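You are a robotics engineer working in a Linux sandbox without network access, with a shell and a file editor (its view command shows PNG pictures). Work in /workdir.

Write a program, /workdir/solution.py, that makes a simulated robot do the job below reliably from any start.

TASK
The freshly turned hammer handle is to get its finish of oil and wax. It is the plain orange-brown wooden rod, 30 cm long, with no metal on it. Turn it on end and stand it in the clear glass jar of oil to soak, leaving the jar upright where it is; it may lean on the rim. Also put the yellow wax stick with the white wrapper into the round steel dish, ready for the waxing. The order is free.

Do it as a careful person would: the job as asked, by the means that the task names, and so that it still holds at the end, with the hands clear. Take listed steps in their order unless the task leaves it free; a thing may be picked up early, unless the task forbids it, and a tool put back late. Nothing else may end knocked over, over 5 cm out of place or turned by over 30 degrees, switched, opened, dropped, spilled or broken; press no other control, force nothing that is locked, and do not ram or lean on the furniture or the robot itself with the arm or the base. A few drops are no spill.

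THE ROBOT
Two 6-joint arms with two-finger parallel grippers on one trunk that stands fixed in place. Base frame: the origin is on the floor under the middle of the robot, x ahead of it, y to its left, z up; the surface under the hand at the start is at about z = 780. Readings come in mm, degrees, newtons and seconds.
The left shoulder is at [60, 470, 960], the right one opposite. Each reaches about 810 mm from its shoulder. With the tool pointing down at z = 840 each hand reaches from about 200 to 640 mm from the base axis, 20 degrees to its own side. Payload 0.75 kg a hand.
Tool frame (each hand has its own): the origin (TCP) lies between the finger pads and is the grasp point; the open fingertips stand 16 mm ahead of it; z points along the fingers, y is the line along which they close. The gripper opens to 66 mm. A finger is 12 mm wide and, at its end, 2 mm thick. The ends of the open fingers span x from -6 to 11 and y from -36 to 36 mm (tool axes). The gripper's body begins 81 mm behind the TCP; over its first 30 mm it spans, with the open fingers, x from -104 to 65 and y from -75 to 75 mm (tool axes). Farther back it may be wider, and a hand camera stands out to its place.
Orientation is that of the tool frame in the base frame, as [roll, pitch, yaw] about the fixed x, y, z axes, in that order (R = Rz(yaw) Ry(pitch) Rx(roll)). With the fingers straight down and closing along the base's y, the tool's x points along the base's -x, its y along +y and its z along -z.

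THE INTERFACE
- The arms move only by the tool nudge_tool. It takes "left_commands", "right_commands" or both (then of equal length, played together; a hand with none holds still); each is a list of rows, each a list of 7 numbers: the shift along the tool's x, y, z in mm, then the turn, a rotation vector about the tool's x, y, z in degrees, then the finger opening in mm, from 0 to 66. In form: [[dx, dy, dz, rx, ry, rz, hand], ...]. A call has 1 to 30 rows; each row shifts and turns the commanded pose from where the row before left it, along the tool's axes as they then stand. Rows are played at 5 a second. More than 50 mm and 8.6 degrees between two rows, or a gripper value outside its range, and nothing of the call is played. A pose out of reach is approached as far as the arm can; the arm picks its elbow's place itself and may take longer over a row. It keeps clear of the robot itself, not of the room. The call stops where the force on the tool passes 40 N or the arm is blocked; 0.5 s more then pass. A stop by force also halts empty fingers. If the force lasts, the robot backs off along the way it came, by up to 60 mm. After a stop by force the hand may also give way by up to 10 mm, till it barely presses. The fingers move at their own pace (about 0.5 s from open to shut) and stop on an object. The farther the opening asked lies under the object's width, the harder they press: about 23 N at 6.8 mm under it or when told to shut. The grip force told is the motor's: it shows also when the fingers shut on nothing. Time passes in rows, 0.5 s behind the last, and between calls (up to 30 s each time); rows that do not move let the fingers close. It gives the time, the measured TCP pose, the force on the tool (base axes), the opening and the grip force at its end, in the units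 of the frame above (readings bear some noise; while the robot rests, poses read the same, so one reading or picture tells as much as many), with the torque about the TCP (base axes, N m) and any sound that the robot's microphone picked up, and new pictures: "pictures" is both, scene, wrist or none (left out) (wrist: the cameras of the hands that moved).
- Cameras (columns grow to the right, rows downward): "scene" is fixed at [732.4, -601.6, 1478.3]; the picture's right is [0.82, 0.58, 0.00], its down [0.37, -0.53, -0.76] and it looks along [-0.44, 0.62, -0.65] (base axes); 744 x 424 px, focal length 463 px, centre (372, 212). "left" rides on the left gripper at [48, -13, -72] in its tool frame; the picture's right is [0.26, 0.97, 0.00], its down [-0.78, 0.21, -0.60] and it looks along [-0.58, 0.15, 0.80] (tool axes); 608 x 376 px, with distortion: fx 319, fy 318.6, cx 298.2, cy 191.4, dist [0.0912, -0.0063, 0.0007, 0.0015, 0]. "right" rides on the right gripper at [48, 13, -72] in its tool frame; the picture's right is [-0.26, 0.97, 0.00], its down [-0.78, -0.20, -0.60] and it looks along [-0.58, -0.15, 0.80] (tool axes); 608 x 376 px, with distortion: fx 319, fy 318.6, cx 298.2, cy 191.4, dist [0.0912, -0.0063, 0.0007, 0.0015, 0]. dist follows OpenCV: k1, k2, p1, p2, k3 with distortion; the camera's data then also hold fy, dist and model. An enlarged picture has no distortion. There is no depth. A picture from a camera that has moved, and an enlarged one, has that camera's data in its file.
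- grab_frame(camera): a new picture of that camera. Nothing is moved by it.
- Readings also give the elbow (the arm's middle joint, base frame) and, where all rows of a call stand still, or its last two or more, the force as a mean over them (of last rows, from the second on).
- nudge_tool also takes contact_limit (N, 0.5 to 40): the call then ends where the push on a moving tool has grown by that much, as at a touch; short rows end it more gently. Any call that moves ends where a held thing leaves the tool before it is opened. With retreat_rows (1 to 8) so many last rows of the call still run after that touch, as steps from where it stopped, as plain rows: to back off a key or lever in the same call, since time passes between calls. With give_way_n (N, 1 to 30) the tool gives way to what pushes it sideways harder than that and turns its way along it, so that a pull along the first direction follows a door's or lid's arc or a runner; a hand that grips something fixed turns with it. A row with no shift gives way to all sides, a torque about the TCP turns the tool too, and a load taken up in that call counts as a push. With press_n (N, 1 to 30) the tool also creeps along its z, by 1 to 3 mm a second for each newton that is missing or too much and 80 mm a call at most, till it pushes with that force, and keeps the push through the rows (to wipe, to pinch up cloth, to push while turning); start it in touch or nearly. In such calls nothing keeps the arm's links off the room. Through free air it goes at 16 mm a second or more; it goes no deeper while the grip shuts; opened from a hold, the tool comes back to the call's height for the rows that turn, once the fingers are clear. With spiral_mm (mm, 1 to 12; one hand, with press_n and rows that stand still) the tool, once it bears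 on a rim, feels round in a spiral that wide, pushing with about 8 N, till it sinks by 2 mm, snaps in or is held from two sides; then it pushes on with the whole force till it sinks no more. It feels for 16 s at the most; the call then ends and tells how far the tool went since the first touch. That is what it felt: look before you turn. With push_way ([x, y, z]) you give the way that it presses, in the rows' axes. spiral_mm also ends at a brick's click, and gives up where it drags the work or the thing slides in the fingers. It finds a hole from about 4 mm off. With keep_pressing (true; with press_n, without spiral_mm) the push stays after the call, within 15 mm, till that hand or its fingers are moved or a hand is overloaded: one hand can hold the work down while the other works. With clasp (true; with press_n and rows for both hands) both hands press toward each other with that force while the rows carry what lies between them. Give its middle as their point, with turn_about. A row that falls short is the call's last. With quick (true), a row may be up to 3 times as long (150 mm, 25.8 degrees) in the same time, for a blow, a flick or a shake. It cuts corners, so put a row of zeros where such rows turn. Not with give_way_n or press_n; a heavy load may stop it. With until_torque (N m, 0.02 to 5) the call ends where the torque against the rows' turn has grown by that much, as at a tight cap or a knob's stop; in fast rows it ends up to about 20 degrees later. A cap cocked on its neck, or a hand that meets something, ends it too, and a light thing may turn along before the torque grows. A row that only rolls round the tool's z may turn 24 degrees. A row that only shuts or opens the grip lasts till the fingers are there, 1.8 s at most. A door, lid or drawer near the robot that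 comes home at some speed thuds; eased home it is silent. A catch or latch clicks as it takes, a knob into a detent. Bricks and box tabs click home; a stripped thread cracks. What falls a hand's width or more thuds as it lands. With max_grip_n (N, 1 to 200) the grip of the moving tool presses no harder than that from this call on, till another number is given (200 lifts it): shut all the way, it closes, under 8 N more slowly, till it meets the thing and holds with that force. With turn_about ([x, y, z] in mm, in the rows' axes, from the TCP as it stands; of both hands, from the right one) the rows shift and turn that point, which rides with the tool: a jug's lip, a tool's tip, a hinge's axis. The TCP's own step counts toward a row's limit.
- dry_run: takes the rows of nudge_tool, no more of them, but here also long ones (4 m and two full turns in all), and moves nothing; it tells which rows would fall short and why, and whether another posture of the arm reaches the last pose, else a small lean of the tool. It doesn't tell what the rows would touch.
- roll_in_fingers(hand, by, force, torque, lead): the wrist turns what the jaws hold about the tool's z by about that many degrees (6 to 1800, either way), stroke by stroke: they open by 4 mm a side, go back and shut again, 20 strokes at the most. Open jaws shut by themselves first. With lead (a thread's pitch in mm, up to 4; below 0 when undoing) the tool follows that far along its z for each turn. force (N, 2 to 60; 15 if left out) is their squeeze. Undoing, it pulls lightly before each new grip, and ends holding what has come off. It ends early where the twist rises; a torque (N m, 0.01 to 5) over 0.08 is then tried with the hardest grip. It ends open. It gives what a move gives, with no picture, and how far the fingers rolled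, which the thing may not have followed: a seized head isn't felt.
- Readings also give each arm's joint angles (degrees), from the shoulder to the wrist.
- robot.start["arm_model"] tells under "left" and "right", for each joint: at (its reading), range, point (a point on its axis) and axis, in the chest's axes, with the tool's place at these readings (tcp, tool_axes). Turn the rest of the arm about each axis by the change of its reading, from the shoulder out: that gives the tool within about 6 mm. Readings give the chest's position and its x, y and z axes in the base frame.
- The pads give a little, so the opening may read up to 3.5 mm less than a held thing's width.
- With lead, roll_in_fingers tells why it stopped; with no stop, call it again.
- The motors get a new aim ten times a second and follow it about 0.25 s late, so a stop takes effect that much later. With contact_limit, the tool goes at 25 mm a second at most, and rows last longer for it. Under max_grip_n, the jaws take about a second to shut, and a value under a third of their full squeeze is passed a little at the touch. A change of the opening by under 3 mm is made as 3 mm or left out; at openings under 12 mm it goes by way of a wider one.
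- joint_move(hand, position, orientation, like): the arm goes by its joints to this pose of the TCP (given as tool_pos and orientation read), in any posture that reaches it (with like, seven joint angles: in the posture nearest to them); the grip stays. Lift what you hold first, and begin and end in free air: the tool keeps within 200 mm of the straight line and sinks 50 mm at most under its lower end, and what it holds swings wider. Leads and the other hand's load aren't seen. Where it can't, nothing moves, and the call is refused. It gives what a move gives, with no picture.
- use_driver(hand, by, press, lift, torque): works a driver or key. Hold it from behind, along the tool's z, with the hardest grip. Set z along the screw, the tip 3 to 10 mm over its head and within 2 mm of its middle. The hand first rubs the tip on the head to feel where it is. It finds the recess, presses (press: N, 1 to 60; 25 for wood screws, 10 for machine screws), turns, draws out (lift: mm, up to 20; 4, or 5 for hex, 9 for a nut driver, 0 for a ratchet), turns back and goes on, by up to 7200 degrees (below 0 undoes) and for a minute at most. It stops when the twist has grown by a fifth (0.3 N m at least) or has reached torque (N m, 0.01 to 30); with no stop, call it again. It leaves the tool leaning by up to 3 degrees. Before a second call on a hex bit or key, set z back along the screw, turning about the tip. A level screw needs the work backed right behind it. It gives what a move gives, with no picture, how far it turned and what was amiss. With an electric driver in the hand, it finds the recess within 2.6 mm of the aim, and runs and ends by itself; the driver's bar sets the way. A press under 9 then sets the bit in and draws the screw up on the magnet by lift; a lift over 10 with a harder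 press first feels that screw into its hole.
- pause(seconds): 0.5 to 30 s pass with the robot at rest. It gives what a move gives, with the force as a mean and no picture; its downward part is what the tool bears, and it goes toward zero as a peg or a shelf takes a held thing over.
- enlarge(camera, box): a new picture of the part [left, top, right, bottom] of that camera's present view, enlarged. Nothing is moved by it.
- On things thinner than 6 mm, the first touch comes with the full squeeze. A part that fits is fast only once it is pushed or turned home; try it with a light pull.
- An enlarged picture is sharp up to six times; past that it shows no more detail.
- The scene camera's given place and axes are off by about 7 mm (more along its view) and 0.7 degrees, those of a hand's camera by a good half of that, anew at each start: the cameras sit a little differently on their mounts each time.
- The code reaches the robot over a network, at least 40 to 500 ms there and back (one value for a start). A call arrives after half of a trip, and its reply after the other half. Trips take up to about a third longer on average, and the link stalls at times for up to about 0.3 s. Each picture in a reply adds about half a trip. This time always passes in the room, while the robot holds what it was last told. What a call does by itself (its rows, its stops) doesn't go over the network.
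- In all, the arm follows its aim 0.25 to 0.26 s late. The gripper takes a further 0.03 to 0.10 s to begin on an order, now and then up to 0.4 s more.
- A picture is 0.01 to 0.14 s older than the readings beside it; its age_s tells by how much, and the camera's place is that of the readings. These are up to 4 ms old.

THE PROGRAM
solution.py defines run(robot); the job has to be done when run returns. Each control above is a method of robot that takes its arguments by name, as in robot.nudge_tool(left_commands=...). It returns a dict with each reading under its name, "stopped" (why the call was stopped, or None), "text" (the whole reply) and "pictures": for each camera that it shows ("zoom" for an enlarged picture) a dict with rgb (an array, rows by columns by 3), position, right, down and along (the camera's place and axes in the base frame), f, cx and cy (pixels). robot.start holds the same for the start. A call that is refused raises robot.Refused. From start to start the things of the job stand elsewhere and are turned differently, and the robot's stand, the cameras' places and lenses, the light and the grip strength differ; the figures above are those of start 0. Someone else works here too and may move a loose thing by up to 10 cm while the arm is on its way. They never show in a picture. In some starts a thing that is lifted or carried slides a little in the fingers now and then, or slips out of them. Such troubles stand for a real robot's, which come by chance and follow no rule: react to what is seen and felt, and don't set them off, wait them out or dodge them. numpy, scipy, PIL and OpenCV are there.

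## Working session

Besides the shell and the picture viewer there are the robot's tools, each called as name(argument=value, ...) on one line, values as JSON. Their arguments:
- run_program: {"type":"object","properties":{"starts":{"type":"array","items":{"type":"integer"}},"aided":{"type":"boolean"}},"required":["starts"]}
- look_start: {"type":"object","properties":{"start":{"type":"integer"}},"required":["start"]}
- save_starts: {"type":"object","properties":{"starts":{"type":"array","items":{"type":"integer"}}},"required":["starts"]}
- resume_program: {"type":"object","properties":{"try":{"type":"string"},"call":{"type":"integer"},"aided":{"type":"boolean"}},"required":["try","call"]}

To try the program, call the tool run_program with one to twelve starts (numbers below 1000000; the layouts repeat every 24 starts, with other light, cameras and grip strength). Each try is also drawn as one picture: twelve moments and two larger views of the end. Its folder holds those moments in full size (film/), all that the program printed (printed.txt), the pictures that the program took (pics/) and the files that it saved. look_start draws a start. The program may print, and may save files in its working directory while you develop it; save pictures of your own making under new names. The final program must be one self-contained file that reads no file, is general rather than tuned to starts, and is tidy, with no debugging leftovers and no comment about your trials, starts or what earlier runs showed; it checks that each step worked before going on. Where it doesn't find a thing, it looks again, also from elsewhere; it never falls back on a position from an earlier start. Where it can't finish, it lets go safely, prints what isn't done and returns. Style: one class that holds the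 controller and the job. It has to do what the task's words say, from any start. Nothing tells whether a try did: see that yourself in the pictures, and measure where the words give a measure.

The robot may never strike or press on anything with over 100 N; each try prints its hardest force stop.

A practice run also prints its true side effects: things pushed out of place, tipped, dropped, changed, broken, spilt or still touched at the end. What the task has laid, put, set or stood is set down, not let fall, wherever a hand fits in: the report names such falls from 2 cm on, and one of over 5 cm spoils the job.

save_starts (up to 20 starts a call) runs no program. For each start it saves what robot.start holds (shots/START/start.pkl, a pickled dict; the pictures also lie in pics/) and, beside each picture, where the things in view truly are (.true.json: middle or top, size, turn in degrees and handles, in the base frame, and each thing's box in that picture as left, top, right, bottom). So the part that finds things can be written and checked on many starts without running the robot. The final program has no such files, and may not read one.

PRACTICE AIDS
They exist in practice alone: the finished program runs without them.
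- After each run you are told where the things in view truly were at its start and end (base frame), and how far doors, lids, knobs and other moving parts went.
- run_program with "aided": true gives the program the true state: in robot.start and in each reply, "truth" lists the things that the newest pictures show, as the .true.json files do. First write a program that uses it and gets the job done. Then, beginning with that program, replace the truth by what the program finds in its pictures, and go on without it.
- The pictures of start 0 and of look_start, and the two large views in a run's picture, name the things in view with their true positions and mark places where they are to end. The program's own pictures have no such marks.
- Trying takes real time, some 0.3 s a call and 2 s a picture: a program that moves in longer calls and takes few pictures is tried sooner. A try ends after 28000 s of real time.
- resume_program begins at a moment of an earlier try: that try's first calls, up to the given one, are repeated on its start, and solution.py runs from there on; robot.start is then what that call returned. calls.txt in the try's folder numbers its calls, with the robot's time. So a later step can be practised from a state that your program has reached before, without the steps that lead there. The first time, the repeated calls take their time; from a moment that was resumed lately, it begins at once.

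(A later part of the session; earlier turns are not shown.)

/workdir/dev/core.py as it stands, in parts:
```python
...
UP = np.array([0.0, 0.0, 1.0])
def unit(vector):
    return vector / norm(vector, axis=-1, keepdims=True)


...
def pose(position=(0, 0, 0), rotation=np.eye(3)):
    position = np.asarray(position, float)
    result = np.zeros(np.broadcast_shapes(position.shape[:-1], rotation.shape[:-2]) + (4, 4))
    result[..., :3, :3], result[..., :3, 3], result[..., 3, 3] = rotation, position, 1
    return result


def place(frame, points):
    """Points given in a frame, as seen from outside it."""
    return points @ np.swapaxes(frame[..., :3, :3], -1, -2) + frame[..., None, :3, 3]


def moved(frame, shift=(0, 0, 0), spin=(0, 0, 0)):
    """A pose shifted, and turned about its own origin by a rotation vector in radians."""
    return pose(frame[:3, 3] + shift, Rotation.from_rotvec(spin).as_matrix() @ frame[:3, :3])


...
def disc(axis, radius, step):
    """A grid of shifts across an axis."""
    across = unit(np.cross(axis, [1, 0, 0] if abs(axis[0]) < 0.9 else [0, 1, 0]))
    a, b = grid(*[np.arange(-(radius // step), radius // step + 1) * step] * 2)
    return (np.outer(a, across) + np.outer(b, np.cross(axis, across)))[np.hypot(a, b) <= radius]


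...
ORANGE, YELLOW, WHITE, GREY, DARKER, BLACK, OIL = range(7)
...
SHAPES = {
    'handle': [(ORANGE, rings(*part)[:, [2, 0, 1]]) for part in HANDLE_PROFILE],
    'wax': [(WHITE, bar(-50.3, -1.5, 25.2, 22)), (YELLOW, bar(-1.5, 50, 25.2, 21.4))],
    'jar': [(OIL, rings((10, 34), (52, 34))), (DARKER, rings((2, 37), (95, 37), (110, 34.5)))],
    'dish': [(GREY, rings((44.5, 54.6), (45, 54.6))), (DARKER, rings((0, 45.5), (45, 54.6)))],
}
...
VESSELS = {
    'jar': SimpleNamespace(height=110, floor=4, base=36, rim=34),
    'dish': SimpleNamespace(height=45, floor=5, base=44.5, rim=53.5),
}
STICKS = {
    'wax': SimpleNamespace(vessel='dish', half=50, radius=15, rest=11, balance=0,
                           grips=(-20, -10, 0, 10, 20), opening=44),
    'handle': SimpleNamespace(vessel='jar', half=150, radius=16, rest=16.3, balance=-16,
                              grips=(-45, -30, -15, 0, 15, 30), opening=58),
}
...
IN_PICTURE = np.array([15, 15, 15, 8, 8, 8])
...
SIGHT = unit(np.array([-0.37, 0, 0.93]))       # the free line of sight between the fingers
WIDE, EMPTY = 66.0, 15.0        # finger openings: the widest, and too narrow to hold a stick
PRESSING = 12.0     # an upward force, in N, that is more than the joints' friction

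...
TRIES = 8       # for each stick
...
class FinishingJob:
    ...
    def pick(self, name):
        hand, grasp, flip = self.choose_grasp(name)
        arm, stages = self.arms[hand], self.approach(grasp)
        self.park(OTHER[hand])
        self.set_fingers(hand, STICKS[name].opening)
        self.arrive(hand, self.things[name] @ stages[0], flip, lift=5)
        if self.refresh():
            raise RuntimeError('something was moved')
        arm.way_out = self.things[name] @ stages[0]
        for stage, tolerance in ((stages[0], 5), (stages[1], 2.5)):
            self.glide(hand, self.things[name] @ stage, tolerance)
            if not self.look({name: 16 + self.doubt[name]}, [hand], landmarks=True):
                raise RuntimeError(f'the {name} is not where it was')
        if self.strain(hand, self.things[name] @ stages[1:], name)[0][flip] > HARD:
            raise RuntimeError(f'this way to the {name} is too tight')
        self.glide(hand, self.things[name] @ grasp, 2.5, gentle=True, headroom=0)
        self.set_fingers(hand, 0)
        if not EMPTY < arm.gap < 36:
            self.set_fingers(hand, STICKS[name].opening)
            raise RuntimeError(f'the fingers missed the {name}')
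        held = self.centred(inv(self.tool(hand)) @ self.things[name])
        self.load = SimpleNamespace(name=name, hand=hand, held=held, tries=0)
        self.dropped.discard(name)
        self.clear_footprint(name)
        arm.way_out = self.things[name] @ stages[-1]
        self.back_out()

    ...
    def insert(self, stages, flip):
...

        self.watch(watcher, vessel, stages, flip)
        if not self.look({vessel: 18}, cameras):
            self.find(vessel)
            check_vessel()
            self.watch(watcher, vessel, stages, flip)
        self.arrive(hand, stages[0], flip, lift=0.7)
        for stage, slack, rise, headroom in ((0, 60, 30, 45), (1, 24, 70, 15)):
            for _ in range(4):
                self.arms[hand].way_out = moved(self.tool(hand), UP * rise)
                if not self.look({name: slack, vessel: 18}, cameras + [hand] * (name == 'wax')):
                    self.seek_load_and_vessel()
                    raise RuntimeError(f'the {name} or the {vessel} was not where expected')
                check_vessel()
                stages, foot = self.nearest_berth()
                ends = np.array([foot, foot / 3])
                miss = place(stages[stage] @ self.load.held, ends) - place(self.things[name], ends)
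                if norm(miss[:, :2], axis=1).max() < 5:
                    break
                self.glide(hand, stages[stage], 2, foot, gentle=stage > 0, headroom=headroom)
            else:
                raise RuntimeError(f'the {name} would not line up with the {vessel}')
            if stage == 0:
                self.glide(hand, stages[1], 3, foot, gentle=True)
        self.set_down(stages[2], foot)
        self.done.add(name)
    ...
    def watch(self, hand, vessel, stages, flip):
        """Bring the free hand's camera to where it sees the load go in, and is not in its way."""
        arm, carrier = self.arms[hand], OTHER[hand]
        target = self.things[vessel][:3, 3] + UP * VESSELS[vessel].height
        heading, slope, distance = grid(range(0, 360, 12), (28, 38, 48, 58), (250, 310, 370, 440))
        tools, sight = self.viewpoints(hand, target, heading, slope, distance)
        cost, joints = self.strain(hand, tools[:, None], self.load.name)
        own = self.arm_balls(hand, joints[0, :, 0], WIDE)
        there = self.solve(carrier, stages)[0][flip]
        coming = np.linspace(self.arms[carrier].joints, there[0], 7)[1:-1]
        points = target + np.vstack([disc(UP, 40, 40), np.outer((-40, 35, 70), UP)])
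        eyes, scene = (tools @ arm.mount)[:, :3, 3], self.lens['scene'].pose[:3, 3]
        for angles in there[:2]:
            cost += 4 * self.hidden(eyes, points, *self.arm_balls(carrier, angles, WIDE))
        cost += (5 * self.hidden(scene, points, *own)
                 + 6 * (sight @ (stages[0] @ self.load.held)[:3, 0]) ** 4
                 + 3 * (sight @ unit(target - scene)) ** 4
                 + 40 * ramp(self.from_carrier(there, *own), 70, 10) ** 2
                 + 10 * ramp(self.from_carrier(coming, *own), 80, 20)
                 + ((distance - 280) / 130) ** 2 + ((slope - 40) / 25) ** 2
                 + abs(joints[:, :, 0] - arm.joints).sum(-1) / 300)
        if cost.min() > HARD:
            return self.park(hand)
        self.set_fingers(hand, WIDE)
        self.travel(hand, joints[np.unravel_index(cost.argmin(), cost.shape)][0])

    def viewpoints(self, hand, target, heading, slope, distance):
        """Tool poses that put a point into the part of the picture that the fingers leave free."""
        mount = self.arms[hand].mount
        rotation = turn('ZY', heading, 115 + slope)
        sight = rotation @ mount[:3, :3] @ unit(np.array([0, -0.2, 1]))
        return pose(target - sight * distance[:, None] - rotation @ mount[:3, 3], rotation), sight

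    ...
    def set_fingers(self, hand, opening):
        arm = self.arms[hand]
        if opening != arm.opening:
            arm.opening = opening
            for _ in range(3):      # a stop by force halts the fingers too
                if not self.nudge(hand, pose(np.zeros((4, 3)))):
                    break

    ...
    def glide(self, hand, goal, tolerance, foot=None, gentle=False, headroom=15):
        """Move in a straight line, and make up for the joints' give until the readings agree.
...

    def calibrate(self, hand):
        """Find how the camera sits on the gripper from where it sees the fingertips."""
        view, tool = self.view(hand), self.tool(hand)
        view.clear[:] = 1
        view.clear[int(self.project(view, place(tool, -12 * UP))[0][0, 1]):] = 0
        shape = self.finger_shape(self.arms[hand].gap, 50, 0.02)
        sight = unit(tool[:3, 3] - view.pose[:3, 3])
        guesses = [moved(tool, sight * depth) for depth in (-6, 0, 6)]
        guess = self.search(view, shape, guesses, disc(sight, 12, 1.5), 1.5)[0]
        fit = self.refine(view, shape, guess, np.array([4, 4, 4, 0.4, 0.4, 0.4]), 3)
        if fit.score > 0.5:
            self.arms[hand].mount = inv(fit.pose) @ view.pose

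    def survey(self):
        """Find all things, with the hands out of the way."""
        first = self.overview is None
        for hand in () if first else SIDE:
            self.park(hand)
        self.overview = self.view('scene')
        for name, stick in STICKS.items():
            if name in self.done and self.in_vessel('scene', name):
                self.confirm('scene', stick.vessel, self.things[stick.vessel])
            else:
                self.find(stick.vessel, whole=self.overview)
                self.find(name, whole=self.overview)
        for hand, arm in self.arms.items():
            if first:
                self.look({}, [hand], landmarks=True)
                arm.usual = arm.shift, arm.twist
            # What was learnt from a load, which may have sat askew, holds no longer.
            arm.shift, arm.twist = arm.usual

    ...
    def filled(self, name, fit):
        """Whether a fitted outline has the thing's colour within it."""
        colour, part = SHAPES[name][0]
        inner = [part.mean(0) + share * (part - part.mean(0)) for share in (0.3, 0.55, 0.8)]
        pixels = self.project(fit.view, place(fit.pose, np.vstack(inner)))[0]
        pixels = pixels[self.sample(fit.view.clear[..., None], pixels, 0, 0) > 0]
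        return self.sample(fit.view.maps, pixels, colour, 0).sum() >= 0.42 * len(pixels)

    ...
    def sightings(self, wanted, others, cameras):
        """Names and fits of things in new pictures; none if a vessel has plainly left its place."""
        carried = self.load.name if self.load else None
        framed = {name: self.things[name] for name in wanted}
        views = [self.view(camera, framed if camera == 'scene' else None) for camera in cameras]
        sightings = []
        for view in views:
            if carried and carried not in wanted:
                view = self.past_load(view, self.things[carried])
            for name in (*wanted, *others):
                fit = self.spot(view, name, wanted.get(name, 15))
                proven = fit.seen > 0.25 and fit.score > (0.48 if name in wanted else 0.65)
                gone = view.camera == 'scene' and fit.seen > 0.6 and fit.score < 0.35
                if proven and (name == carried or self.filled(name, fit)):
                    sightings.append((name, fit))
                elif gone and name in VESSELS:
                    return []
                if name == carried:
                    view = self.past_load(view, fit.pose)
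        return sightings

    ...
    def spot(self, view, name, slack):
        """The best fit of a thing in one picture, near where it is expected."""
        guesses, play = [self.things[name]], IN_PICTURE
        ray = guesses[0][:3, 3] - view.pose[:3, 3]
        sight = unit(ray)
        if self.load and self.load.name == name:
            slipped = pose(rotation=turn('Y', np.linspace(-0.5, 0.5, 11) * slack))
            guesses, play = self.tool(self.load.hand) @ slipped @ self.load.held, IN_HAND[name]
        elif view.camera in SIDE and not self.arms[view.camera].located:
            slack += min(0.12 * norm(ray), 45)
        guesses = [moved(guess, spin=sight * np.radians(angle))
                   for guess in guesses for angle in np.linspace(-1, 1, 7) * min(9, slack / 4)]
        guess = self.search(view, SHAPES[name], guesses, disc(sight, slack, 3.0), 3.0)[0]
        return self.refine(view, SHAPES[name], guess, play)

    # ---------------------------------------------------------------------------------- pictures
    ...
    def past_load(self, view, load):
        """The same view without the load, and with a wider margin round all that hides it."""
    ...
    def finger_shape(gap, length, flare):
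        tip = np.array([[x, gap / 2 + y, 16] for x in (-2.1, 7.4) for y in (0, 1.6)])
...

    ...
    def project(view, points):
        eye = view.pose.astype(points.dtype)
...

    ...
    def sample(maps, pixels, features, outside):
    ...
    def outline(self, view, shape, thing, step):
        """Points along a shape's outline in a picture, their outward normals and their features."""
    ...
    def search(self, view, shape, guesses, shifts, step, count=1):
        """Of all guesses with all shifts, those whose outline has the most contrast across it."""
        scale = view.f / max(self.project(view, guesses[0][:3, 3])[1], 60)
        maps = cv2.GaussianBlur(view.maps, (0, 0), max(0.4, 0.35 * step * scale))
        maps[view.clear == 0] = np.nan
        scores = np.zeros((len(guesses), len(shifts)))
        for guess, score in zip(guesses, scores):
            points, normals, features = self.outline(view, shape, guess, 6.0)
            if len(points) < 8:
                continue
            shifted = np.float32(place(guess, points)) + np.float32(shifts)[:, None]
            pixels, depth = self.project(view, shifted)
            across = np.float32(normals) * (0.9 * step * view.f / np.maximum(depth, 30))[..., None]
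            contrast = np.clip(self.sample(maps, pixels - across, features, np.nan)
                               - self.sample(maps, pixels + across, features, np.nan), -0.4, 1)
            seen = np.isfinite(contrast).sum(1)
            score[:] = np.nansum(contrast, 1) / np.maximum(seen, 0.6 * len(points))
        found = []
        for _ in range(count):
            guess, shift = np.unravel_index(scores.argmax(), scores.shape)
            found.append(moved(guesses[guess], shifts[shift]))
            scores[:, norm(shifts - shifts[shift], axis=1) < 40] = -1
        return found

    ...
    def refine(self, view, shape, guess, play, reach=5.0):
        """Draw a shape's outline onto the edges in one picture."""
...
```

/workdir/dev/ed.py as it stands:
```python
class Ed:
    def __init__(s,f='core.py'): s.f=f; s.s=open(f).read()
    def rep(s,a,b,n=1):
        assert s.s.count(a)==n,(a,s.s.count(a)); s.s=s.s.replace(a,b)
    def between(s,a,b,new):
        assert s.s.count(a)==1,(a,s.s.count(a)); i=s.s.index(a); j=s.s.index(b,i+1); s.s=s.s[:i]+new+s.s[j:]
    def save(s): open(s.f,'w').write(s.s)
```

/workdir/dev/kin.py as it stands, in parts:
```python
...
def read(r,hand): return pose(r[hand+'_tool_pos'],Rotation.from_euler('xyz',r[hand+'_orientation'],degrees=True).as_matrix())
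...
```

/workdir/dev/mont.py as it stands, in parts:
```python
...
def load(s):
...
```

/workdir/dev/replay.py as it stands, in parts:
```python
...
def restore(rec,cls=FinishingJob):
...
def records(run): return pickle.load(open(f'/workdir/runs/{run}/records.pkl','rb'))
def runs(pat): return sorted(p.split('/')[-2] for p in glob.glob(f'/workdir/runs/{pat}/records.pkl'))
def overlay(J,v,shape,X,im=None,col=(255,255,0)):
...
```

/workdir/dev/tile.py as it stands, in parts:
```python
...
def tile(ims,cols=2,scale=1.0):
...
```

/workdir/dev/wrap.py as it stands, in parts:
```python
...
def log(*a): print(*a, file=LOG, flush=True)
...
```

```bash
cd /workdir/dev; cat > an5.py <<'E'
from replay import *
def cal(J,hand,nominal,depths):
    J.arms[hand].mount=nominal
    view, tool = J.view(hand), J.tool(hand)
    view.clear[:] = 1
    view.clear[int(J.project(view, place(tool, -12 * UP))[0][0, 1]):] = 0
    shape = J.finger_shape(J.arms[hand].gap, 50, 0.02)
    sight = unit(tool[:3, 3] - view.pose[:3, 3])
    fits=[]
    for d in depths:
        guess = J.search(view, shape, [moved(tool, sight * d)], disc(sight, 12, 1.5), 1.5)[0]
        f=J.refine(view, shape, guess, np.array([4, 4, 4, 0.4, 0.4, 0.4]), 3); f.depth=(f.pose[:3,3]-tool[:3,3])@sight; f.side=norm(f.pose[:3,3]-tool[:3,3]-f.depth*sight); fits.append(f)
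    return fits,view,shape
ims=[]
for run in [r for p in sys.argv[1:] for r in runs(p+'_*')]:
    R=records(run)
    for rec in R[:2]:
        h=rec[1][0]; J=restore(rec); fits,view,shape=cal(J,h,rec[2]['arms'][h].mount,range(-16,17,4))
        b=max(fits,key=lambda f:f.score); riv=[f for f in fits if abs(f.depth-b.depth)>3]; r=max(riv,key=lambda f:f.score) if riv else b
        print(run[:3],run[9:],h[0],f'{b.score:.2f} d {b.depth:.1f} s {b.side:.1f} n {sum(abs(f.depth-b.depth)<1.5 for f in fits)} rival {r.score:.2f} d {r.depth:.1f}',flush=True)
E
(python3 an5.py 024 025 018 012 > o1.txt &  python3 an5.py 028 027 019 011 > o2.txt; wait); cat o1.txt o2.txt | wc -l; cat o1.txt o2.txt | awk '$4-$12<0.1 || $4<0.78 || $6>11 || $6<-11 || $8>8'
```

```text
184
024 110 l 0.84 d -5.7 s 1.4 n 4 rival 0.78 d 3.2
024 110 r 0.76 d 6.2 s 3.2 n 4 rival 0.69 d 16.0
024 112 l 0.85 d -1.7 s 2.4 n 5 rival 0.76 d -7.6
024 113 r 0.91 d -11.4 s 1.3 n 3 rival 0.70 d -3.5
024 114 l 0.84 d 3.3 s 3.8 n 6 rival 0.81 d -8.3
024 117 l 0.84 d 6.0 s 2.3 n 3 rival 0.77 d 12.9
024 119 r 0.82 d 4.0 s 3.7 n 3 rival 0.73 d -10.0
024 120 l 0.81 d 6.1 s 7.0 n 5 rival 0.74 d -4.3
024 120 r 0.85 d 9.6 s 2.5 n 5 rival 0.76 d 5.6
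024 121 l 0.86 d 2.9 s 3.3 n 5 rival 0.80 d 11.1
025 120 l 0.81 d 6.1 s 7.0 n 5 rival 0.74 d -4.3
025 120 r 0.85 d 9.6 s 2.5 n 5 rival 0.76 d 5.6
025 122 l 0.92 d -12.4 s 3.3 n 3 rival 0.70 d -2.2
025 122 r 0.88 d 3.3 s 3.3 n 6 rival 0.78 d -2.7
025 123 l 0.84 d -2.2 s 5.0 n 4 rival 0.83 d -8.1
025 125 l 0.86 d -2.3 s 3.9 n 4 rival 0.76 d 8.3
025 126 l 0.78 d 0.0 s 1.8 n 4 rival 0.72 d 9.7
025 127 l 0.81 d 1.0 s 3.7 n 3 rival 0.75 d 7.2
025 128 l 0.82 d -1.7 s 5.3 n 5 rival 0.75 d 2.1
025 130 l 0.83 d -0.1 s 3.4 n 5 rival 0.79 d -6.2
025 132 r 0.85 d -0.7 s 0.9 n 4 rival 0.76 d 4.2
018 209 r 0.83 d 2.0 s 2.5 n 5 rival 0.77 d -4.6
018 233 l 0.84 d 1.0 s 2.1 n 4 rival 0.74 d -5.0
018 89 l 0.76 d -1.4 s 2.6 n 2 rival 0.69 d 7.9
018 92 l 0.83 d 2.1 s 3.4 n 5 rival 0.78 d -10.3
018 93 l 0.87 d -6.3 s 2.8 n 3 rival 0.84 d -3.2
018 94 l 0.75 d 6.0 s 1.4 n 4 rival 0.69 d -4.4
018 95 r 0.83 d -1.3 s 2.7 n 5 rival 0.75 d -10.4
012 80 l 0.82 d 0.0 s 2.0 n 5 rival 0.80 d -6.9
012 80 r 0.90 d -1.8 s 4.8 n 6 rival 0.80 d -8.9
012 81 l 0.79 d -0.8 s 1.5 n 3 rival 0.74 d -10.5
012 82 l 0.88 d 0.8 s 4.8 n 5 rival 0.81 d -9.8
012 84 l 0.80 d -1.3 s 4.5 n 4 rival 0.71 d -9.4
012 86 l 0.72 d 4.3 s 3.6 n 3 rival 0.64 d -2.7
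012 87 l 0.90 d 3.6 s 1.8 n 1 rival 0.83 d 9.3
012 87 r 0.92 d 1.2 s 3.5 n 6 rival 0.84 d 4.7
012 88 l 0.88 d -2.8 s 1.8 n 5 rival 0.80 d 1.7
012 89 l 0.76 d -1.0 s 2.5 n 3 rival 0.69 d 7.9
028 135 l 0.86 d -6.4 s 3.9 n 4 rival 0.76 d -1.3
028 136 l 0.80 d -4.6 s 0.7 n 4 rival 0.72 d -11.2
028 137 l 0.88 d 1.6 s 1.1 n 4 rival 0.82 d -2.2
028 139 l 0.79 d 2.6 s 0.8 n 3 rival 0.78 d 6.5
028 139 r 0.91 d -4.3 s 4.6 n 5 rival 0.82 d -14.2
028 141 l 0.85 d 1.1 s 1.8 n 4 rival 0.75 d 8.7
028 143 l 0.78 d -1.3 s 5.7 n 4 rival 0.76 d 10.4
028 144 l 0.95 d -12.2 s 4.3 n 4 rival 0.67 d -1.1
028 144 r 0.93 d -11.8 s 4.8 n 3 rival 0.68 d -3.8
027 233 l 0.83 d 1.2 s 2.2 n 4 rival 0.74 d -4.8
027 234 l 0.68 d 6.5 s 5.0 n 3 rival 0.64 d -3.4
027 235 l 0.92 d -5.0 s 5.6 n 1 rival 0.90 d -1.4
027 236 l 0.84 d -1.2 s 3.5 n 5 rival 0.77 d -7.6
027 237 l 0.88 d 0.3 s 4.8 n 6 rival 0.78 d -9.1
027 237 r 0.92 d -11.9 s 3.3 n 3 rival 0.72 d -4.7
019 100 l 0.88 d 13.9 s 3.1 n 3 rival 0.69 d 6.9
019 101 l 0.80 d -0.4 s 7.7 n 4 rival 0.73 d -6.9
019 101 r 0.82 d 2.2 s 2.5 n 5 rival 0.74 d 13.0
019 102 r 0.89 d 4.5 s 3.2 n 6 rival 0.79 d -2.3
019 103 l 0.89 d -1.1 s 0.8 n 6 rival 0.79 d -6.8
019 105 l 0.81 d 6.7 s 0.8 n 4 rival 0.73 d 2.0
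019 105 r 0.76 d 14.8 s 5.2 n 5 rival 0.64 d 0.9
019 109 r 0.90 d 5.3 s 3.8 n 6 rival 0.81 d -7.6
019 98 l 0.78 d -3.6 s 3.8 n 4 rival 0.77 d 8.1
019 99 l 0.84 d 0.7 s 3.0 n 6 rival 0.79 d -7.3
011 23 l 0.80 d -5.4 s 6.1 n 4 rival 0.74 d -12.3
011 33 r 0.84 d -4.9 s 4.6 n 3 rival 0.79 d 1.8
011 6 r 0.84 d 5.5 s 0.7 n 5 rival 0.74 d 10.4
011 62 l 0.72 d -2.2 s 2.9 n 4 rival 0.68 d 3.4
011 72 l 0.83 d 4.9 s 5.1 n 5 rival 0.74 d 11.1
011 75 l 0.82 d 4.6 s 6.5 n 5 rival 0.77 d -5.7
011 75 r 0.89 d 4.4 s 4.9 n 6 rival 0.79 d -3.2
```

```bash
cd /workdir/dev; cat > an6.py <<'E'
from replay import *
exec(open('an5.py').read().split('ims=[]')[0])
out=[]
for run in [r for p in sys.argv[2:] for r in runs(p+'_*')]:
    R=records(run)
    for rec in R[:2]:
        h=rec[1][0]; J=restore(rec); fits,view,shape=cal(J,h,rec[2]['arms'][h].mount,range(-15,16,5))
        row=[]
        for f in fits:
            res=((f.pixels-J.project(view,place(f.pose,f.points))[0])*f.normals).sum(1)
            row.append((f.depth,f.side,f.score,res,f.weights,f.seen))
        out.append((run,h,row))
pickle.dump(out,open(sys.argv[1],'wb'))
E
(python3 an6.py c1.pkl 024 025 018 012 &  python3 an6.py c2.pkl 028 027 019 011; wait); cat > an7.py <<'E'
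import pickle,numpy as np
D=pickle.load(open('c1.pkl','rb'))+pickle.load(open('c2.pkl','rb'))
def test(name,fn):
    m=[];W=[]
    for run,h,row in D:
        s=np.array([fn(r) for r in row]); d=np.array([r[0] for r in row]); b=s.argmax(); riv=s[abs(d-d[b])>4]
        m.append(1-riv.max()/s[b] if len(riv) else 1); W.append(d[b])
    m=np.array(m); print(name,np.percentile(m,[0,2,5,10,25,50]).round(2)); return np.array(W),m
W0,m0=test('score',lambda r:r[2])
for sg in (0.5,0.8,1.2):
    W,m=test(f'tight{sg}',lambda r:(r[4]*np.exp(-(r[3]/sg)**2/2)).sum())
    print('  differ',[(D[i][0],D[i][1][0],round(W0[i],1),round(W[i],1),round(m[i],2)) for i in np.flatnonzero(abs(W-W0)>3)])
W,m=test('lorentz',lambda r:(r[4]/(1+r[3]**2)).sum())
print('  differ',[(D[i][0],D[i][1][0],round(W0[i],1),round(W[i],1),round(m[i],2)) for i in np.flatnonzero(abs(W-W0)>3)])
print([(D[i][0],D[i][1][0],round(W[i],1),round(m[i],2)) for i in np.argsort(m)[:6]])
E
python3 an7.py
```

```text
score [0.01 0.04 0.06 0.09 0.13 0.18]
tight0.5 [0.   0.   0.02 0.04 0.09 0.2 ]
  differ [('024_start113', 'r', np.float64(-11.4), np.float64(-0.6), np.float64(0.13)), ('024_start120', 'l', np.float64(6.0), np.float64(15.1), np.float64(0.0)), ('025_start120', 'l', np.float64(6.0), np.float64(15.1), np.float64(0.0)), ('018_start265', 'l', np.float64(-9.5), np.float64(7.3), np.float64(0.04)), ('018_start89', 'l', np.float64(-1.4), np.float64(9.1), np.float64(0.04)), ('012_start84', 'l', np.float64(-1.3), np.float64(12.5), np.float64(0.0)), ('012_start86', 'l', np.float64(4.3), np.float64(12.6), np.float64(0.01)), ('012_start89', 'l', np.float64(-1.2), np.float64(9.7), np.float64(0.08)), ('012_start91', 'l', np.float64(6.4), np.float64(15.1), np.float64(0.04)), ('028_start137', 'r', np.float64(2.0), np.float64(13.7), np.float64(0.02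)), ('028_start141', 'r', np.float64(-3.9), np.float64(5.5), np.float64(0.02)), ('027_start239', 'l', np.float64(-0.5), np.float64(8.9), np.float64(0.1)), ('027_start239', 'r', np.float64(0.9), np.float64(10.0), np.float64(0.08)), ('019_start101', 'l', np.float64(-1.0), np.float64(10.7), np.float64(0.09)), ('019_start106', 'l', np.float64(2.0), np.float64(9.8), np.float64(0.02)), ('011_start33', 'r', np.float64(-5.1), np.float64(0.5), np.float64(0.16)), ('011_start37', 'l', np.float64(-8.9), np.float64(0.8), np.float64(0.02)), ('011_start43', 'l', np.float64(-8.4), np.float64(-0.7), np.float64(0.18))]
tight0.8 [0.   0.01 0.01 0.03 0.09 0.15]
  differ [('024_start110', 'l', np.float64(-5.7), np.float64(3.2), np.float64(0.01)), ('024_start113', 'r', np.float64(-11.4), np.float64(-0.6), np.float64(0.06)), ('018_start265', 'l', np.float64(-9.5), np.float64(7.3), np.float64(0.02)), ('012_start89', 'l', np.float64(-1.2), np.float64(10.3), np.float64(0.01)), ('027_start236', 'l', np.float64(-1.2), np.float64(7.5), np.float64(0.02)), ('027_start239', 'l', np.float64(-0.5), np.float64(8.9), np.float64(0.01)), ('019_start101', 'l', np.float64(-1.0), np.float64(10.7), np.float64(0.02)), ('011_start23', 'l', np.float64(-6.0), np.float64(7.5), np.float64(0.01)), ('011_start33', 'r', np.float64(-5.1), np.float64(0.5), np.float64(0.08)), ('011_start43', 'l', np.float64(-8.4), np.float64(-0.7), np.float64(0.08))]
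tight1.2 [0.   0.01 0.01 0.02 0.06 0.12]
  differ [('024_start110', 'l', np.float64(-5.7), np.float64(3.2), np.float64(0.08)), ('024_start117', 'l', np.float64(7.0), np.float64(13.9), np.float64(0.0)), ('025_start124', 'l', np.float64(-2.9), np.float64(5.2), np.float64(0.01)), ('025_start130', 'r', np.float64(1.8), np.float64(16.0), np.float64(0.04)), ('018_start97', 'l', np.float64(5.2), np.float64(17.0), np.float64(0.0)), ('012_start80', 'l', np.float64(0.0), np.float64(6.5), np.float64(0.02)), ('027_start236', 'l', np.float64(-1.2), np.float64(7.5), np.float64(0.04)), ('011_start23', 'l', np.float64(-6.0), np.float64(7.5), np.float64(0.02)), ('011_start33', 'r', np.float64(-5.1), np.float64(0.5), np.float64(0.01)), ('011_start43', 'l', np.float64(-8.4), np.float64(-0.7), np.float64(0.04))]
lorentz [0.   0.   0.01 0.02 0.07 0.13]
  differ [('024_start110', 'l', np.float64(-5.7), np.float64(3.2), np.float64(0.04)), ('024_start113', 'r', np.float64(-11.4), np.float64(2.2), np.float64(0.03)), ('018_start265', 'l', np.float64(-9.5), np.float64(7.3), np.float64(0.02)), ('012_start80', 'l', np.float64(0.0), np.float64(6.5), np.float64(0.0)), ('012_start89', 'l', np.float64(-1.2), np.float64(10.3), np.float64(0.03)), ('027_start236', 'l', np.float64(-1.2), np.float64(7.5), np.float64(0.01)), ('027_start239', 'l', np.float64(-0.5), np.float64(8.9), np.float64(0.01)), ('019_start101', 'l', np.float64(-1.0), np.float64(10.7), np.float64(0.02)), ('011_start23', 'l', np.float64(-6.0), np.float64(7.5), np.float64(0.0)), ('011_start33', 'r', np.float64(-5.1), np.float64(0.5), np.float64(0.07)), ('011_start43', 'l', np.float64(-8.4), np.float64(-0.7), np.float64(0.07))]
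[('011_start23', 'l', np.float64(7.5), np.float64(0.0)), ('012_start80', 'l', np.float64(6.5), np.float64(0.0)), ('024_start117', 'l', np.float64(5.9), np.float64(0.0)), ('018_start89', 'l', np.float64(-1.6), np.float64(0.0)), ('025_start130', 'r', np.float64(1.8), np.float64(0.0)), ('019_start106', 'l', np.float64(2.2), np.float64(0.0))]
```

```bash
cd /workdir/dev; cat > an6.py <<'E'
from replay import *
exec(open('an5.py').read().split('ims=[]')[0])
out=[]
for run in [r for p in sys.argv[2:] for r in runs(p+'_*')]:
    R=records(run)
    for rec in R[:2]:
        h=rec[1][0]; J=restore(rec); fits,view,shape=cal(J,h,rec[2]['arms'][h].mount,range(-15,16,5))
        row=[]
        for f in fits:
            pts,nor,_=J.outline(view,shape,f.pose,1.0); px=J.project(view,place(f.pose,pts))[0]
            L=np.log(view.rgb.astype(np.float32).mean(2)+6)[...,None]
            c=[J.sample(L,px+k*nor,0,np.nan)-J.sample(L,px-k*nor,0,np.nan) for k in (2,3,4)]
            b=J.sample(view.maps,px-3*nor,BLACK,np.nan)-J.sample(view.maps,px+3*nor,BLACK,np.nan)
            row.append((f.depth,f.side,f.score,pts,np.array(c),b))
        out.append((run,h,row))
pickle.dump(out,open(sys.argv[1],'wb'))
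E
(python3 an6.py c1.pkl 024 025 018 012 &  python3 an6.py c2.pkl 028 027 019 011; wait); cat > an7.py <<'E'
import pickle,numpy as np
D=pickle.load(open('c1.pkl','rb'))+pickle.load(open('c2.pkl','rb'))
def test(name,fn):
    m=[];W=[]
    for run,h,row in D:
        s=np.array([fn(r) for r in row]); d=np.array([r[0] for r in row]); b=s.argmax(); riv=s[abs(d-d[b])>4]
        m.append(1-riv.max()/s[b] if len(riv) else 1); W.append(d[b])
    m=np.array(m); W=np.array(W); print(name,np.percentile(m,[0,2,5,10,25,50]).round(2),end=' ')
    if name!='score': print('differ',[f'{D[i][0]}{D[i][1][0]} {W0[i]:.1f}>{W[i]:.1f} {m[i]:.2f}' for i in np.flatnonzero(abs(W-W0)>3)])
    return W,m
W0,m0=test('score',lambda r:r[2]); print()
for z in (-12,0,8,13):
    test(f'black z{z}',lambda r:np.nanmean(np.clip(r[5],0,.6)[r[3][:,2]>z]))
    test(f'log z{z}',lambda r:np.nanmean(np.clip(r[4][1],0,.7)[r[3][:,2]>z]))
E
python3 an7.py
```

```text
score [0.01 0.04 0.06 0.09 0.13 0.18] 
black z-12 [0.03 0.07 0.1  0.14 0.22 0.28] differ []
log z-12 [0.05 0.08 0.09 0.11 0.15 0.23] differ []
black z0 [0.1  0.14 0.19 0.22 0.28 0.34] differ []
log z0 [0.08 0.14 0.17 0.18 0.23 0.29] differ []
black z8 [0.07 0.19 0.24 0.29 0.32 0.4 ] differ []
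log z8 [0.08 0.19 0.24 0.28 0.31 0.38] differ []
black z13 [0.11 0.24 0.29 0.31 0.36 0.44] differ []
log z13 [0.03 0.24 0.28 0.32 0.35 0.41] differ ['024_start114l 2.9>7.5 0.03']
```

```bash
cd /workdir/dev; cat > an8.py <<'E'
from replay import *
old={(r,h):max(row,key=lambda x:x[2])[0] for f in ('c1.pkl','c2.pkl') for r,h,row in pickle.load(open(f,'rb'))}
cut,length=float(sys.argv[1]),float(sys.argv[2]); M=[];E=[];S=[]
for (run,h),d0 in old.items():
    rec=records(run)[h=='right']; J=restore(rec)
    view, tool = J.view(h), J.tool(h)
    view.clear[:] = 1
    view.clear[int(J.project(view, place(tool, cut * UP))[0][0, 1]):] = 0
    shape = J.finger_shape(J.arms[h].gap, length, 0.02)
    sight = unit(tool[:3, 3] - view.pose[:3, 3]); fits=[]
    for d in range(-15,16,5):
        guess = J.search(view, shape, [moved(tool, sight * d)], disc(sight, 12, 1.5), 1.5)[0]
        f=J.refine(view, shape, guess, np.array([4, 4, 4, 0.4, 0.4, 0.4]), 3); f.depth=(f.pose[:3,3]-tool[:3,3])@sight; fits.append(f)
    b=max(fits,key=lambda f:f.score); riv=[f.score for f in fits if abs(f.depth-b.depth)>4]
    M.append(1-max(riv,default=0)/b.score); E.append(b.depth-d0); S.append(b.score)
print(cut,length,'margin',np.percentile(M,[0,2,5,10,25,50]).round(2),'dev',np.percentile(E,[0,2,10,50,90,98,100]).round(1),'score',np.percentile(S,[0,5,50]).round(2))
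E
(python3 an8.py -2 30 & python3 an8.py -6 36; wait)
```

```text
-2.0 30.0 margin [0.   0.04 0.05 0.07 0.09 0.14] dev [-15.1  -1.   -0.4  -0.    0.4   0.8   1.2] score [0.66 0.75 0.83]
-6.0 36.0 margin [0.01 0.04 0.06 0.08 0.12 0.19] dev [-9.3 -1.3 -0.6 -0.1  0.4  0.6  0.9] score [0.71 0.78 0.86]
```

```bash
cd /workdir; python3 dev/desc.py 012 018 019 021 022 023 024 025 026 027 028 2>/dev/null | awk '{print $2, $NF}' | python3 -c "
import sys,numpy as np
D=[l.split() for l in sys.stdin]
for k in 'wh':
    g=np.sort([float(b) for a,b in D if a==k]); print(k,len(g),g[:22],g[-6:],np.median(g))
"; python3 dev/desc.py 012 018 019 021 022 023 024 025 026 027 2>/dev/null | awk '$NF<22.9' | cut -c1-140
```

```text
w 163 [20.9 23.2 23.8 23.8 23.8 23.8 23.8 23.8 23.8 23.8 23.8 23.8 23.9 23.9
 23.9 23.9 23.9 23.9 23.9 23.9 23.9 23.9] [25.7 25.8 25.9 25.9 25.9 27.6] 24.1
h 142 [ 0.  20.1 20.1 20.4 20.7 21.4 22.1 22.3 22.4 22.6 22.6 22.7 22.7 22.8
 22.9 23.  23.  23.  23.  23.1 23.1 23.1] [24.8 25.4 25.9 26.3 26.9 57. ] 23.8
start87 h l t -30 l 0 f 0 tw  2.2  1.8 -0.3 | -33/-32(F6) | gap 22.6
start92 h l t -30 l 0 f 0 tw -4.8 -3.1  0.3 | -35/-36(F4) 1/0(F4) 1/-0(F5) | gap 22.3
start105 h r t 0 l 0 f 0 tw -3.4 -1.5 -3.8 | -34/-28(F6) -6/-6(F10) | gap 22.1
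start109 w r t 20 l 0 f 0 tw  7.6 -1.9 -3.4 | -38/-41(F6) 3/0(F2) 3/-0(F3) 3/0(F1) 3/0(F-0) 3/-0(F-1) 3/2(F-2) | gap 20.9
start201 h r t 0 l 0 f 0 tw  2.8 -1.8 -3.  | -34/-29(F5) -5/-6(F5) | gap 22.8
start218 h r t 0 l 0 f 0 tw  8.2 -5.  -7.8 | -43/-42(F14) | gap 22.4
start231 h l t -30 l 0 f 0 tw  1.4  2.1 -0.1 | -37/-38(F4) | gap 22.7
start116 h l t -30 l 0 f 0 tw -4.3 -2.1  1.4 | -33/-34(F3) 1/-0(F3) | gap 22.6
start127 h r t 0 l 0 f 0 tw  2.5  0.3 -2.4 | -37/-34(F6) -3/-4(F4) | gap 22.7
```

```bash
cd /workdir/dev; cp core.py core_v8.py; cat > e1.py <<'E'
from ed import Ed
e=Ed('core.py')
e.between('''    def calibrate(self, hand):''','''    def survey(self):''','''    def calibrate(self, hand):
        """Find how the camera sits on the gripper from where it sees the fingertips."""
        view, tool = self.view(hand), self.tool(hand)
        view.clear[:] = 1
        view.clear[int(self.project(view, place(tool, -12 * UP))[0][0, 1]):] = 0
        shape = self.finger_shape(self.arms[hand].gap, 50, 0.02)
        sight, fits = unit(tool[:3, 3] - view.pose[:3, 3]), []
        for depth in range(-15, 16, 5):
            guesses = [moved(tool, sight * depth)]
            guess = self.search(view, shape, guesses, disc(sight, 12, 1.5), 1.5)[0]
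            fits.append(self.refine(view, shape, guess, np.array([4, 4, 4, 0.4, 0.4, 0.4]), 3))

        def contrast_at_tips(fit):      # the fingers' long edges fit at wrong depths too
            points, normals, _ = self.outline(view, shape, fit.pose, 1.0)
            pixels = self.project(view, place(fit.pose, points))[0]
            inner, outer = (self.sample(view.maps, pixels + k * normals, BLACK, 0) for k in (-3, 3))
            return np.clip(inner - outer, 0, 0.6)[points[:, 2] > 8].mean()

        fit = max(fits, key=contrast_at_tips)
        if fit.score > 0.5:
            self.arms[hand].mount = inv(fit.pose) @ view.pose

''')
e.rep("guesses, play = [self.things[name]], IN_PICTURE\n","guesses, play, count = [self.things[name]], IN_PICTURE, 1\n")
e.rep("            slack += min(0.12 * norm(ray), 45)\n","            slack, count = slack + min(0.16 * norm(ray), 65), 3\n")
e.rep('''        guess = self.search(view, SHAPES[name], guesses, disc(sight, slack, 3.0), 3.0)[0]
        return self.refine(view, SHAPES[name], guess, play)
''','''        guesses = self.search(view, SHAPES[name], guesses, disc(sight, slack, 3.0), 3.0, count)
        # A wrong fit gets by more easily where little of its outline can be checked.
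        return max((self.refine(view, SHAPES[name], guess, play) for guess in guesses),
                   key=lambda fit: fit.score * min(fit.seen, 0.8) * (1 + self.filled(name, fit)))
''')
e.rep("scores[:, norm(shifts - shifts[shift], axis=1) < 40] = -1","scores[:, norm(shifts - shifts[shift], axis=1) < 10 * step] = -1")
e.rep('''        tools, sight = self.viewpoints(hand, target, heading, slope, distance)
''','''        middle = target - UP * 0.35 * VESSELS[vessel].height
        tools, sight = self.viewpoints(hand, middle, heading, slope, distance)
''')
e.rep('''            for _ in range(4):
                self.arms[hand].way_out = moved''','''            for leeway in (5, 6, 8, 10):
                self.arms[hand].way_out = moved''')
e.rep("if norm(miss[:, :2], axis=1).max() < 5:","if norm(miss[:, :2], axis=1).max() < leeway:")
e.rep('''        self.glide(hand, self.things[name] @ grasp, 2.5, gentle=True, headroom=0)
        self.set_fingers(hand, 0)
        if not EMPTY < arm.gap < 36:
            self.set_fingers(hand, STICKS[name].opening)
            raise RuntimeError(f'the fingers missed the {name}')
''','''        deeper = UP * min(2 * (self.tries[name] - 1), 8)        # with each new try
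        self.glide(hand, moved(self.things[name] @ grasp, -deeper), 2.5, gentle=True, headroom=0)
        self.set_fingers(hand, 0)
        if not (FIRM if self.tries[name] < TRIES / 2 else EMPTY) < arm.gap < 36:
            self.set_fingers(hand, STICKS[name].opening)
            raise RuntimeError(f'the fingers got no good hold of the {name}')
''')
e.rep('''WIDE, EMPTY = 66.0, 15.0        # finger openings: the widest, and too narrow to hold a stick
''','''WIDE = 66.0     # the fingers' widest opening
FIRM, EMPTY = 21.7, 15.0        # under these openings they hold a stick by its edge, or not at all
''')
e.save()
E
python3 e1.py; cat > an9.py <<'E'
# compare old and new spot() on recorded looks with an unlocated hand
from replay import *
import core_v8
ims=[]
for run in [r for p in sys.argv[2:] for r in runs(p+'_*')]:
    for k,rec in enumerate(records(run)):
        if rec[0]!='look': continue
        wanted,cams,lm=rec[1]; A=rec[2]['arms']
        if all(c=='scene' or A[c].located for c in cams): continue
        J=restore(rec); O=restore(rec,core_v8.FinishingJob); carried=J.load.name if J.load else None
        views=[J.view(c,{n:J.things[n] for n in wanted} if c=='scene' else None) for c in cams]
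        others=[n for n in J.things if lm and n not in (*wanted,*J.done)]
        for v in views:
            if v.camera=='scene' or A[v.camera].located or (carried and v.camera==J.load.hand): continue
            if carried: v=J.past_load(v,J.things[carried])
            for n in (*wanted,*others):
                if n==carried: continue
                a,b=O.spot(v,n,wanted.get(n,15)),J.spot(v,n,wanted.get(n,15))
                ok=lambda f: f.seen>0.25 and f.score>(0.48 if n in wanted else 0.65) and J.filled(n,f)
                d=norm(J.project(v,a.pose[:3,3]+UP*30*(n in VESSELS))[0]-J.project(v,b.pose[:3,3]+UP*30*(n in VESSELS))[0])
                if ok(a)!=ok(b) or (ok(a) and d>6):
                    t=f'{run[:3]}:{run[9:]}:{k} {n} {a.score:.2f}/{a.seen:.2f}{"" if ok(a) else "x"} > {b.score:.2f}/{b.seen:.2f}{"" if ok(b) else "x"}'; print(t,round(d),flush=True)
                    im=overlay(J,v,SHAPES[n],a.pose,col=(0,0,255)); im=overlay(J,v,SHAPES[n],b.pose,im); cv2.putText(im,t,(5,360),0,0.65,(255,255,255),2); ims.append(im)
pickle.dump(ims,open(sys.argv[1],'wb'))
E
(python3 an9.py i1.pkl 024 025 > o1.txt & python3 an9.py i2.pkl 028 027 > o2.txt; wait); cat o1.txt o2.txt; python3 -c "
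import pickle,cv2
from tile import tile
I=pickle.load(open('i1.pkl','rb'))+pickle.load(open('i2.pkl','rb')); cv2.imwrite('v.png',tile(I[:20],4,0.75))"
```

```text
024:111:6 handle 1.00/0.68 > 0.87/0.78 22
024:113:7 handle 0.93/0.75 > 0.90/0.78 30
024:113:24 jar 0.54/0.63x > 0.68/1.00 55
024:114:6 handle 0.81/0.32 > 0.47/0.61x 90
024:116:6 handle 0.85/0.34 > 0.54/0.56x 112
024:117:6 handle 0.89/0.36 > 0.63/0.51x 44
025:124:6 handle 0.84/0.34 > 0.86/0.44 33
025:125:6 handle 0.64/0.28x > 0.69/0.41 63
025:127:6 handle 0.73/0.32 > 0.71/0.37 56
025:128:20 handle 0.93/0.56 > 0.92/0.62 32
025:130:19 handle 0.92/0.55 > 0.93/0.60 39
025:131:23 jar 0.39/0.60x > 0.74/0.38 41
025:131:24 jar 0.36/0.73x > 0.70/0.34 68
028:133:6 handle 0.86/0.39 > 0.65/0.52x 64
028:134:6 handle 0.65/0.26 > 0.44/0.58x 122
028:137:21 handle 0.87/0.53 > 0.85/0.57 44
028:137:24 jar 0.71/0.43 > 0.61/0.77 49
028:138:6 handle 0.83/0.33 > 0.63/0.46x 46
028:139:20 handle 0.95/0.55 > 0.95/0.60 38
028:141:6 handle 0.75/0.35 > 0.55/0.52x 56
028:142:19 handle 0.96/0.59 > 0.96/0.64 30
027:237:6 handle 0.73/0.32 > 0.51/0.49x 56
027:240:6 wax 0.74/0.32 > 0.41/0.68x 39
027:240:7 wax 0.82/0.49 > 0.52/0.80x 45
```

View /workdir/dev/v.png

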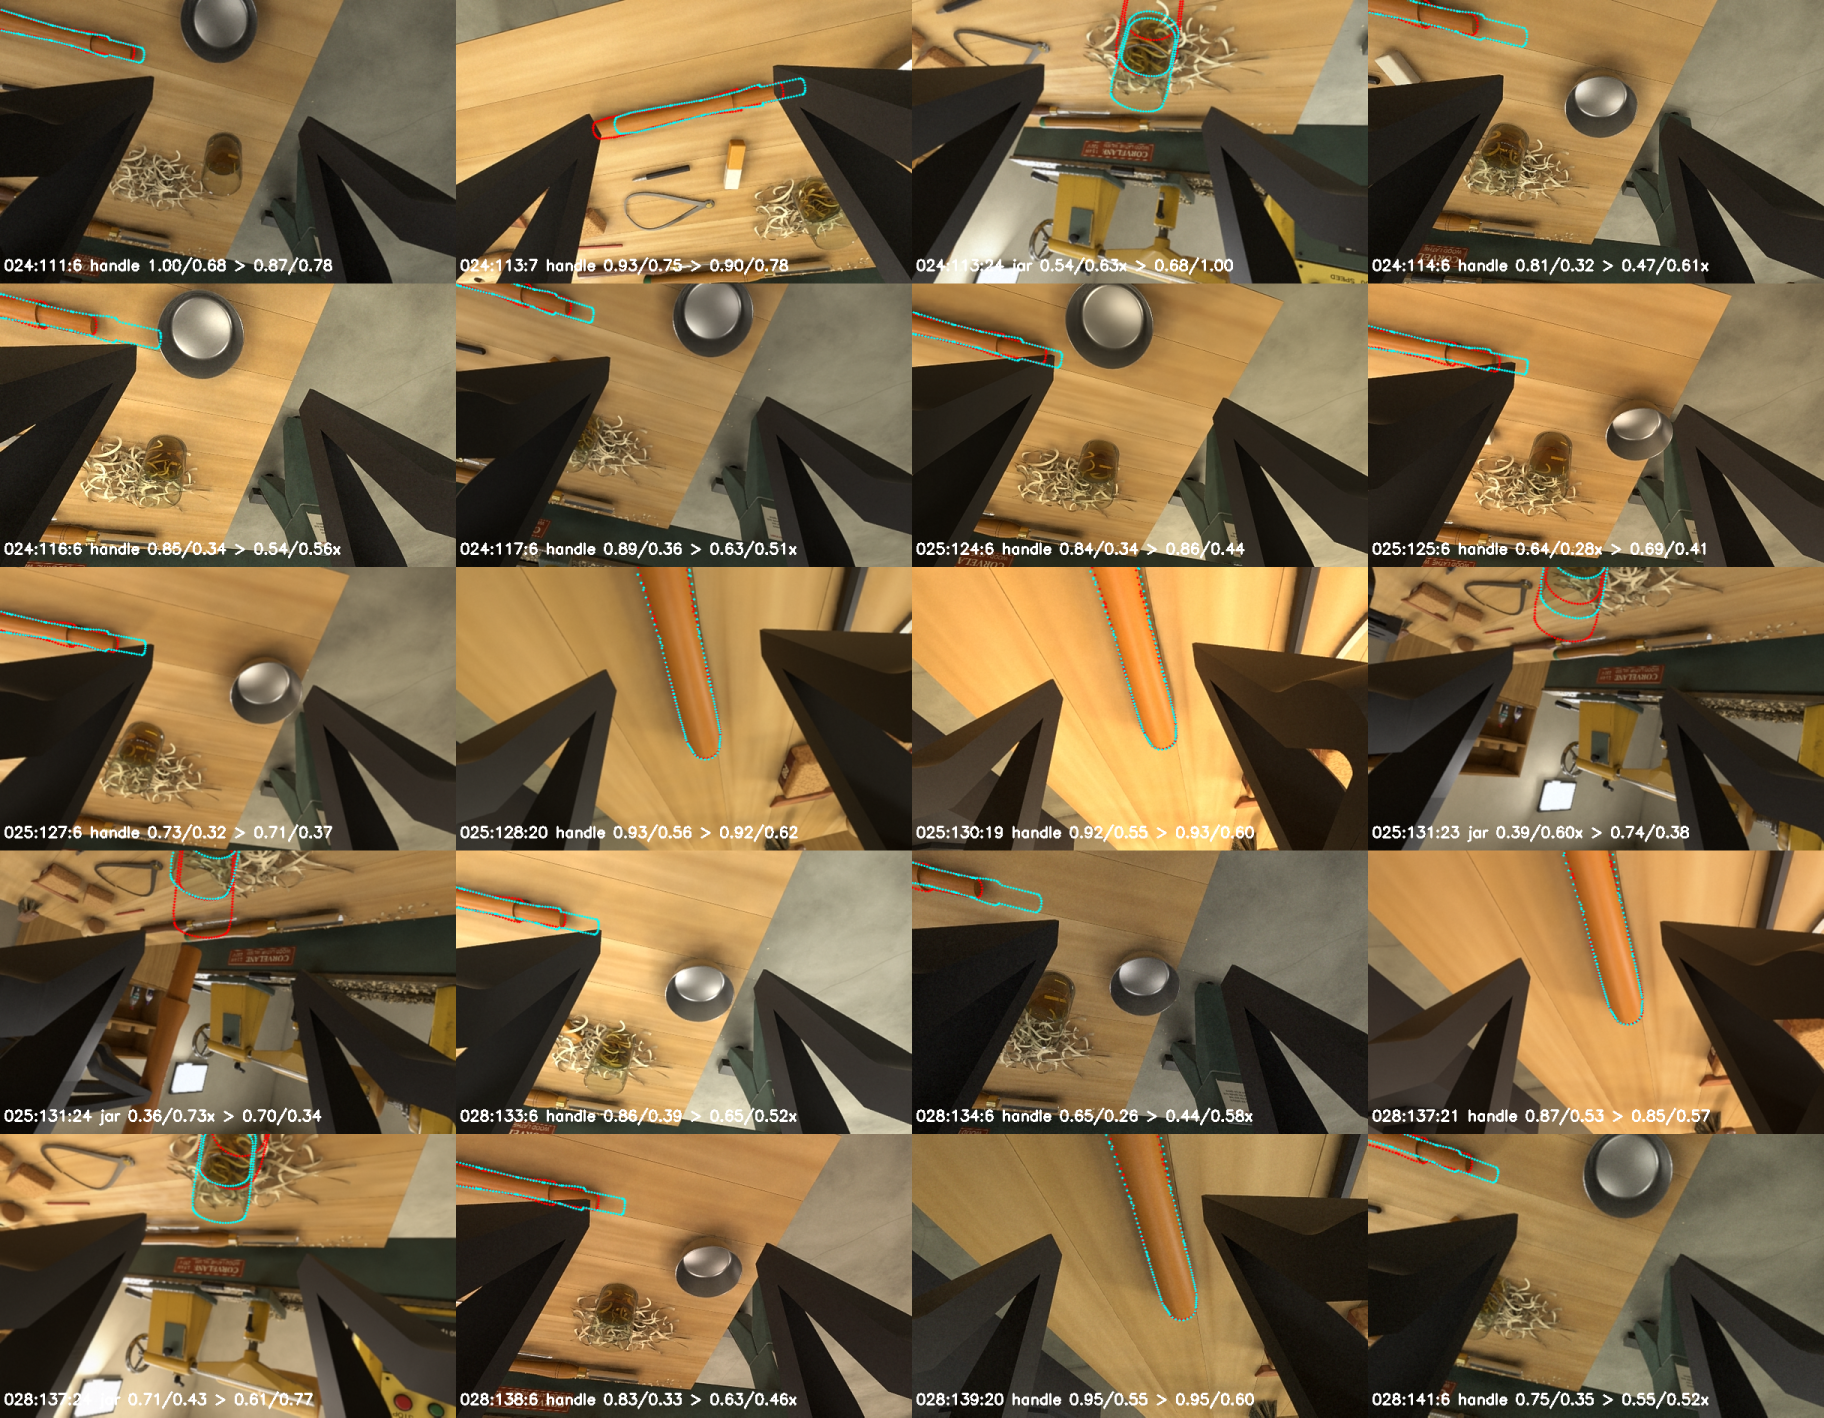

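```bash
cd /workdir/dev; cat > e2.py <<'E'
from ed import Ed
e=Ed('core.py')
e.rep("            slack, count = slack + min(0.16 * norm(ray), 65), 3\n",
"""            count = 3 if name in VESSELS else 1
            slack += min(norm(ray), 400) * (0.16 if name in VESSELS else 0.12)
""")
e.rep("""                proven = fit.seen > 0.25 and fit.score > (0.48 if name in wanted else 0.65)
""","""                proven = (fit.seen > (0.45 if name in VESSELS else 0.25)
                          and fit.score > (0.48 if name in wanted else 0.65))
""")
e.save()
E
python3 e2.py; sed -i 's/ok=lambda f: f.seen>0.25/ok=lambda f: f.seen>(0.45 if n in VESSELS else 0.25)/' an9.py; (python3 an9.py i1.pkl 024 025 > o1.txt & python3 an9.py i2.pkl 028 027 > o2.txt; wait); cat o1.txt o2.txt; grep -ho "s:[jd] [0-9.]*/[0-9.]*" ../runs/02[458]*/log.txt | awk -F'[ /]' '$2>0.48{print $1, int($3*10)/10}' | sort | uniq -c | tr '\n' ';'; echo; grep -h "look({'\(wax\|handle\)': \(60\|24\)" ../runs/02[458]*/log.txt | grep -o "[lr]:[jd] [0-9.]*/[0-9.]*" | awk -F'[ /:]' '$3>0.48{print $2, int($4*10)/10}' | sort | uniq -c | tr '\n' ';'
```

```text
024:113:24 jar 0.54/0.63x > 0.68/1.00 55
028:137:24 jar 0.71/0.43x > 0.61/0.77 49
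      1 s:d 0.2;      2 s:d 0.3;     11 s:d 0.4;     10 s:d 0.5;     22 s:d 0.6;     57 s:d 0.7;     58 s:d 0.8;      9 s:d 0.9;    181 s:d 1;      2 s:j 0.5;     28 s:j 0.6;     10 s:j 0.7;     56 s:j 0.8;     79 s:j 0.9;    253 s:j 1;
     22 d 0.2;     33 d 0.3;      5 d 0.4;     26 d 0.6;     27 d 0.7;     19 d 0.8;     17 d 0.9;     30 d 1;      1 j 0.2;      6 j 0.3;     13 j 0.6;     33 j 0.7;     27 j 0.8;     30 j 0.9;     10 j 1;
```

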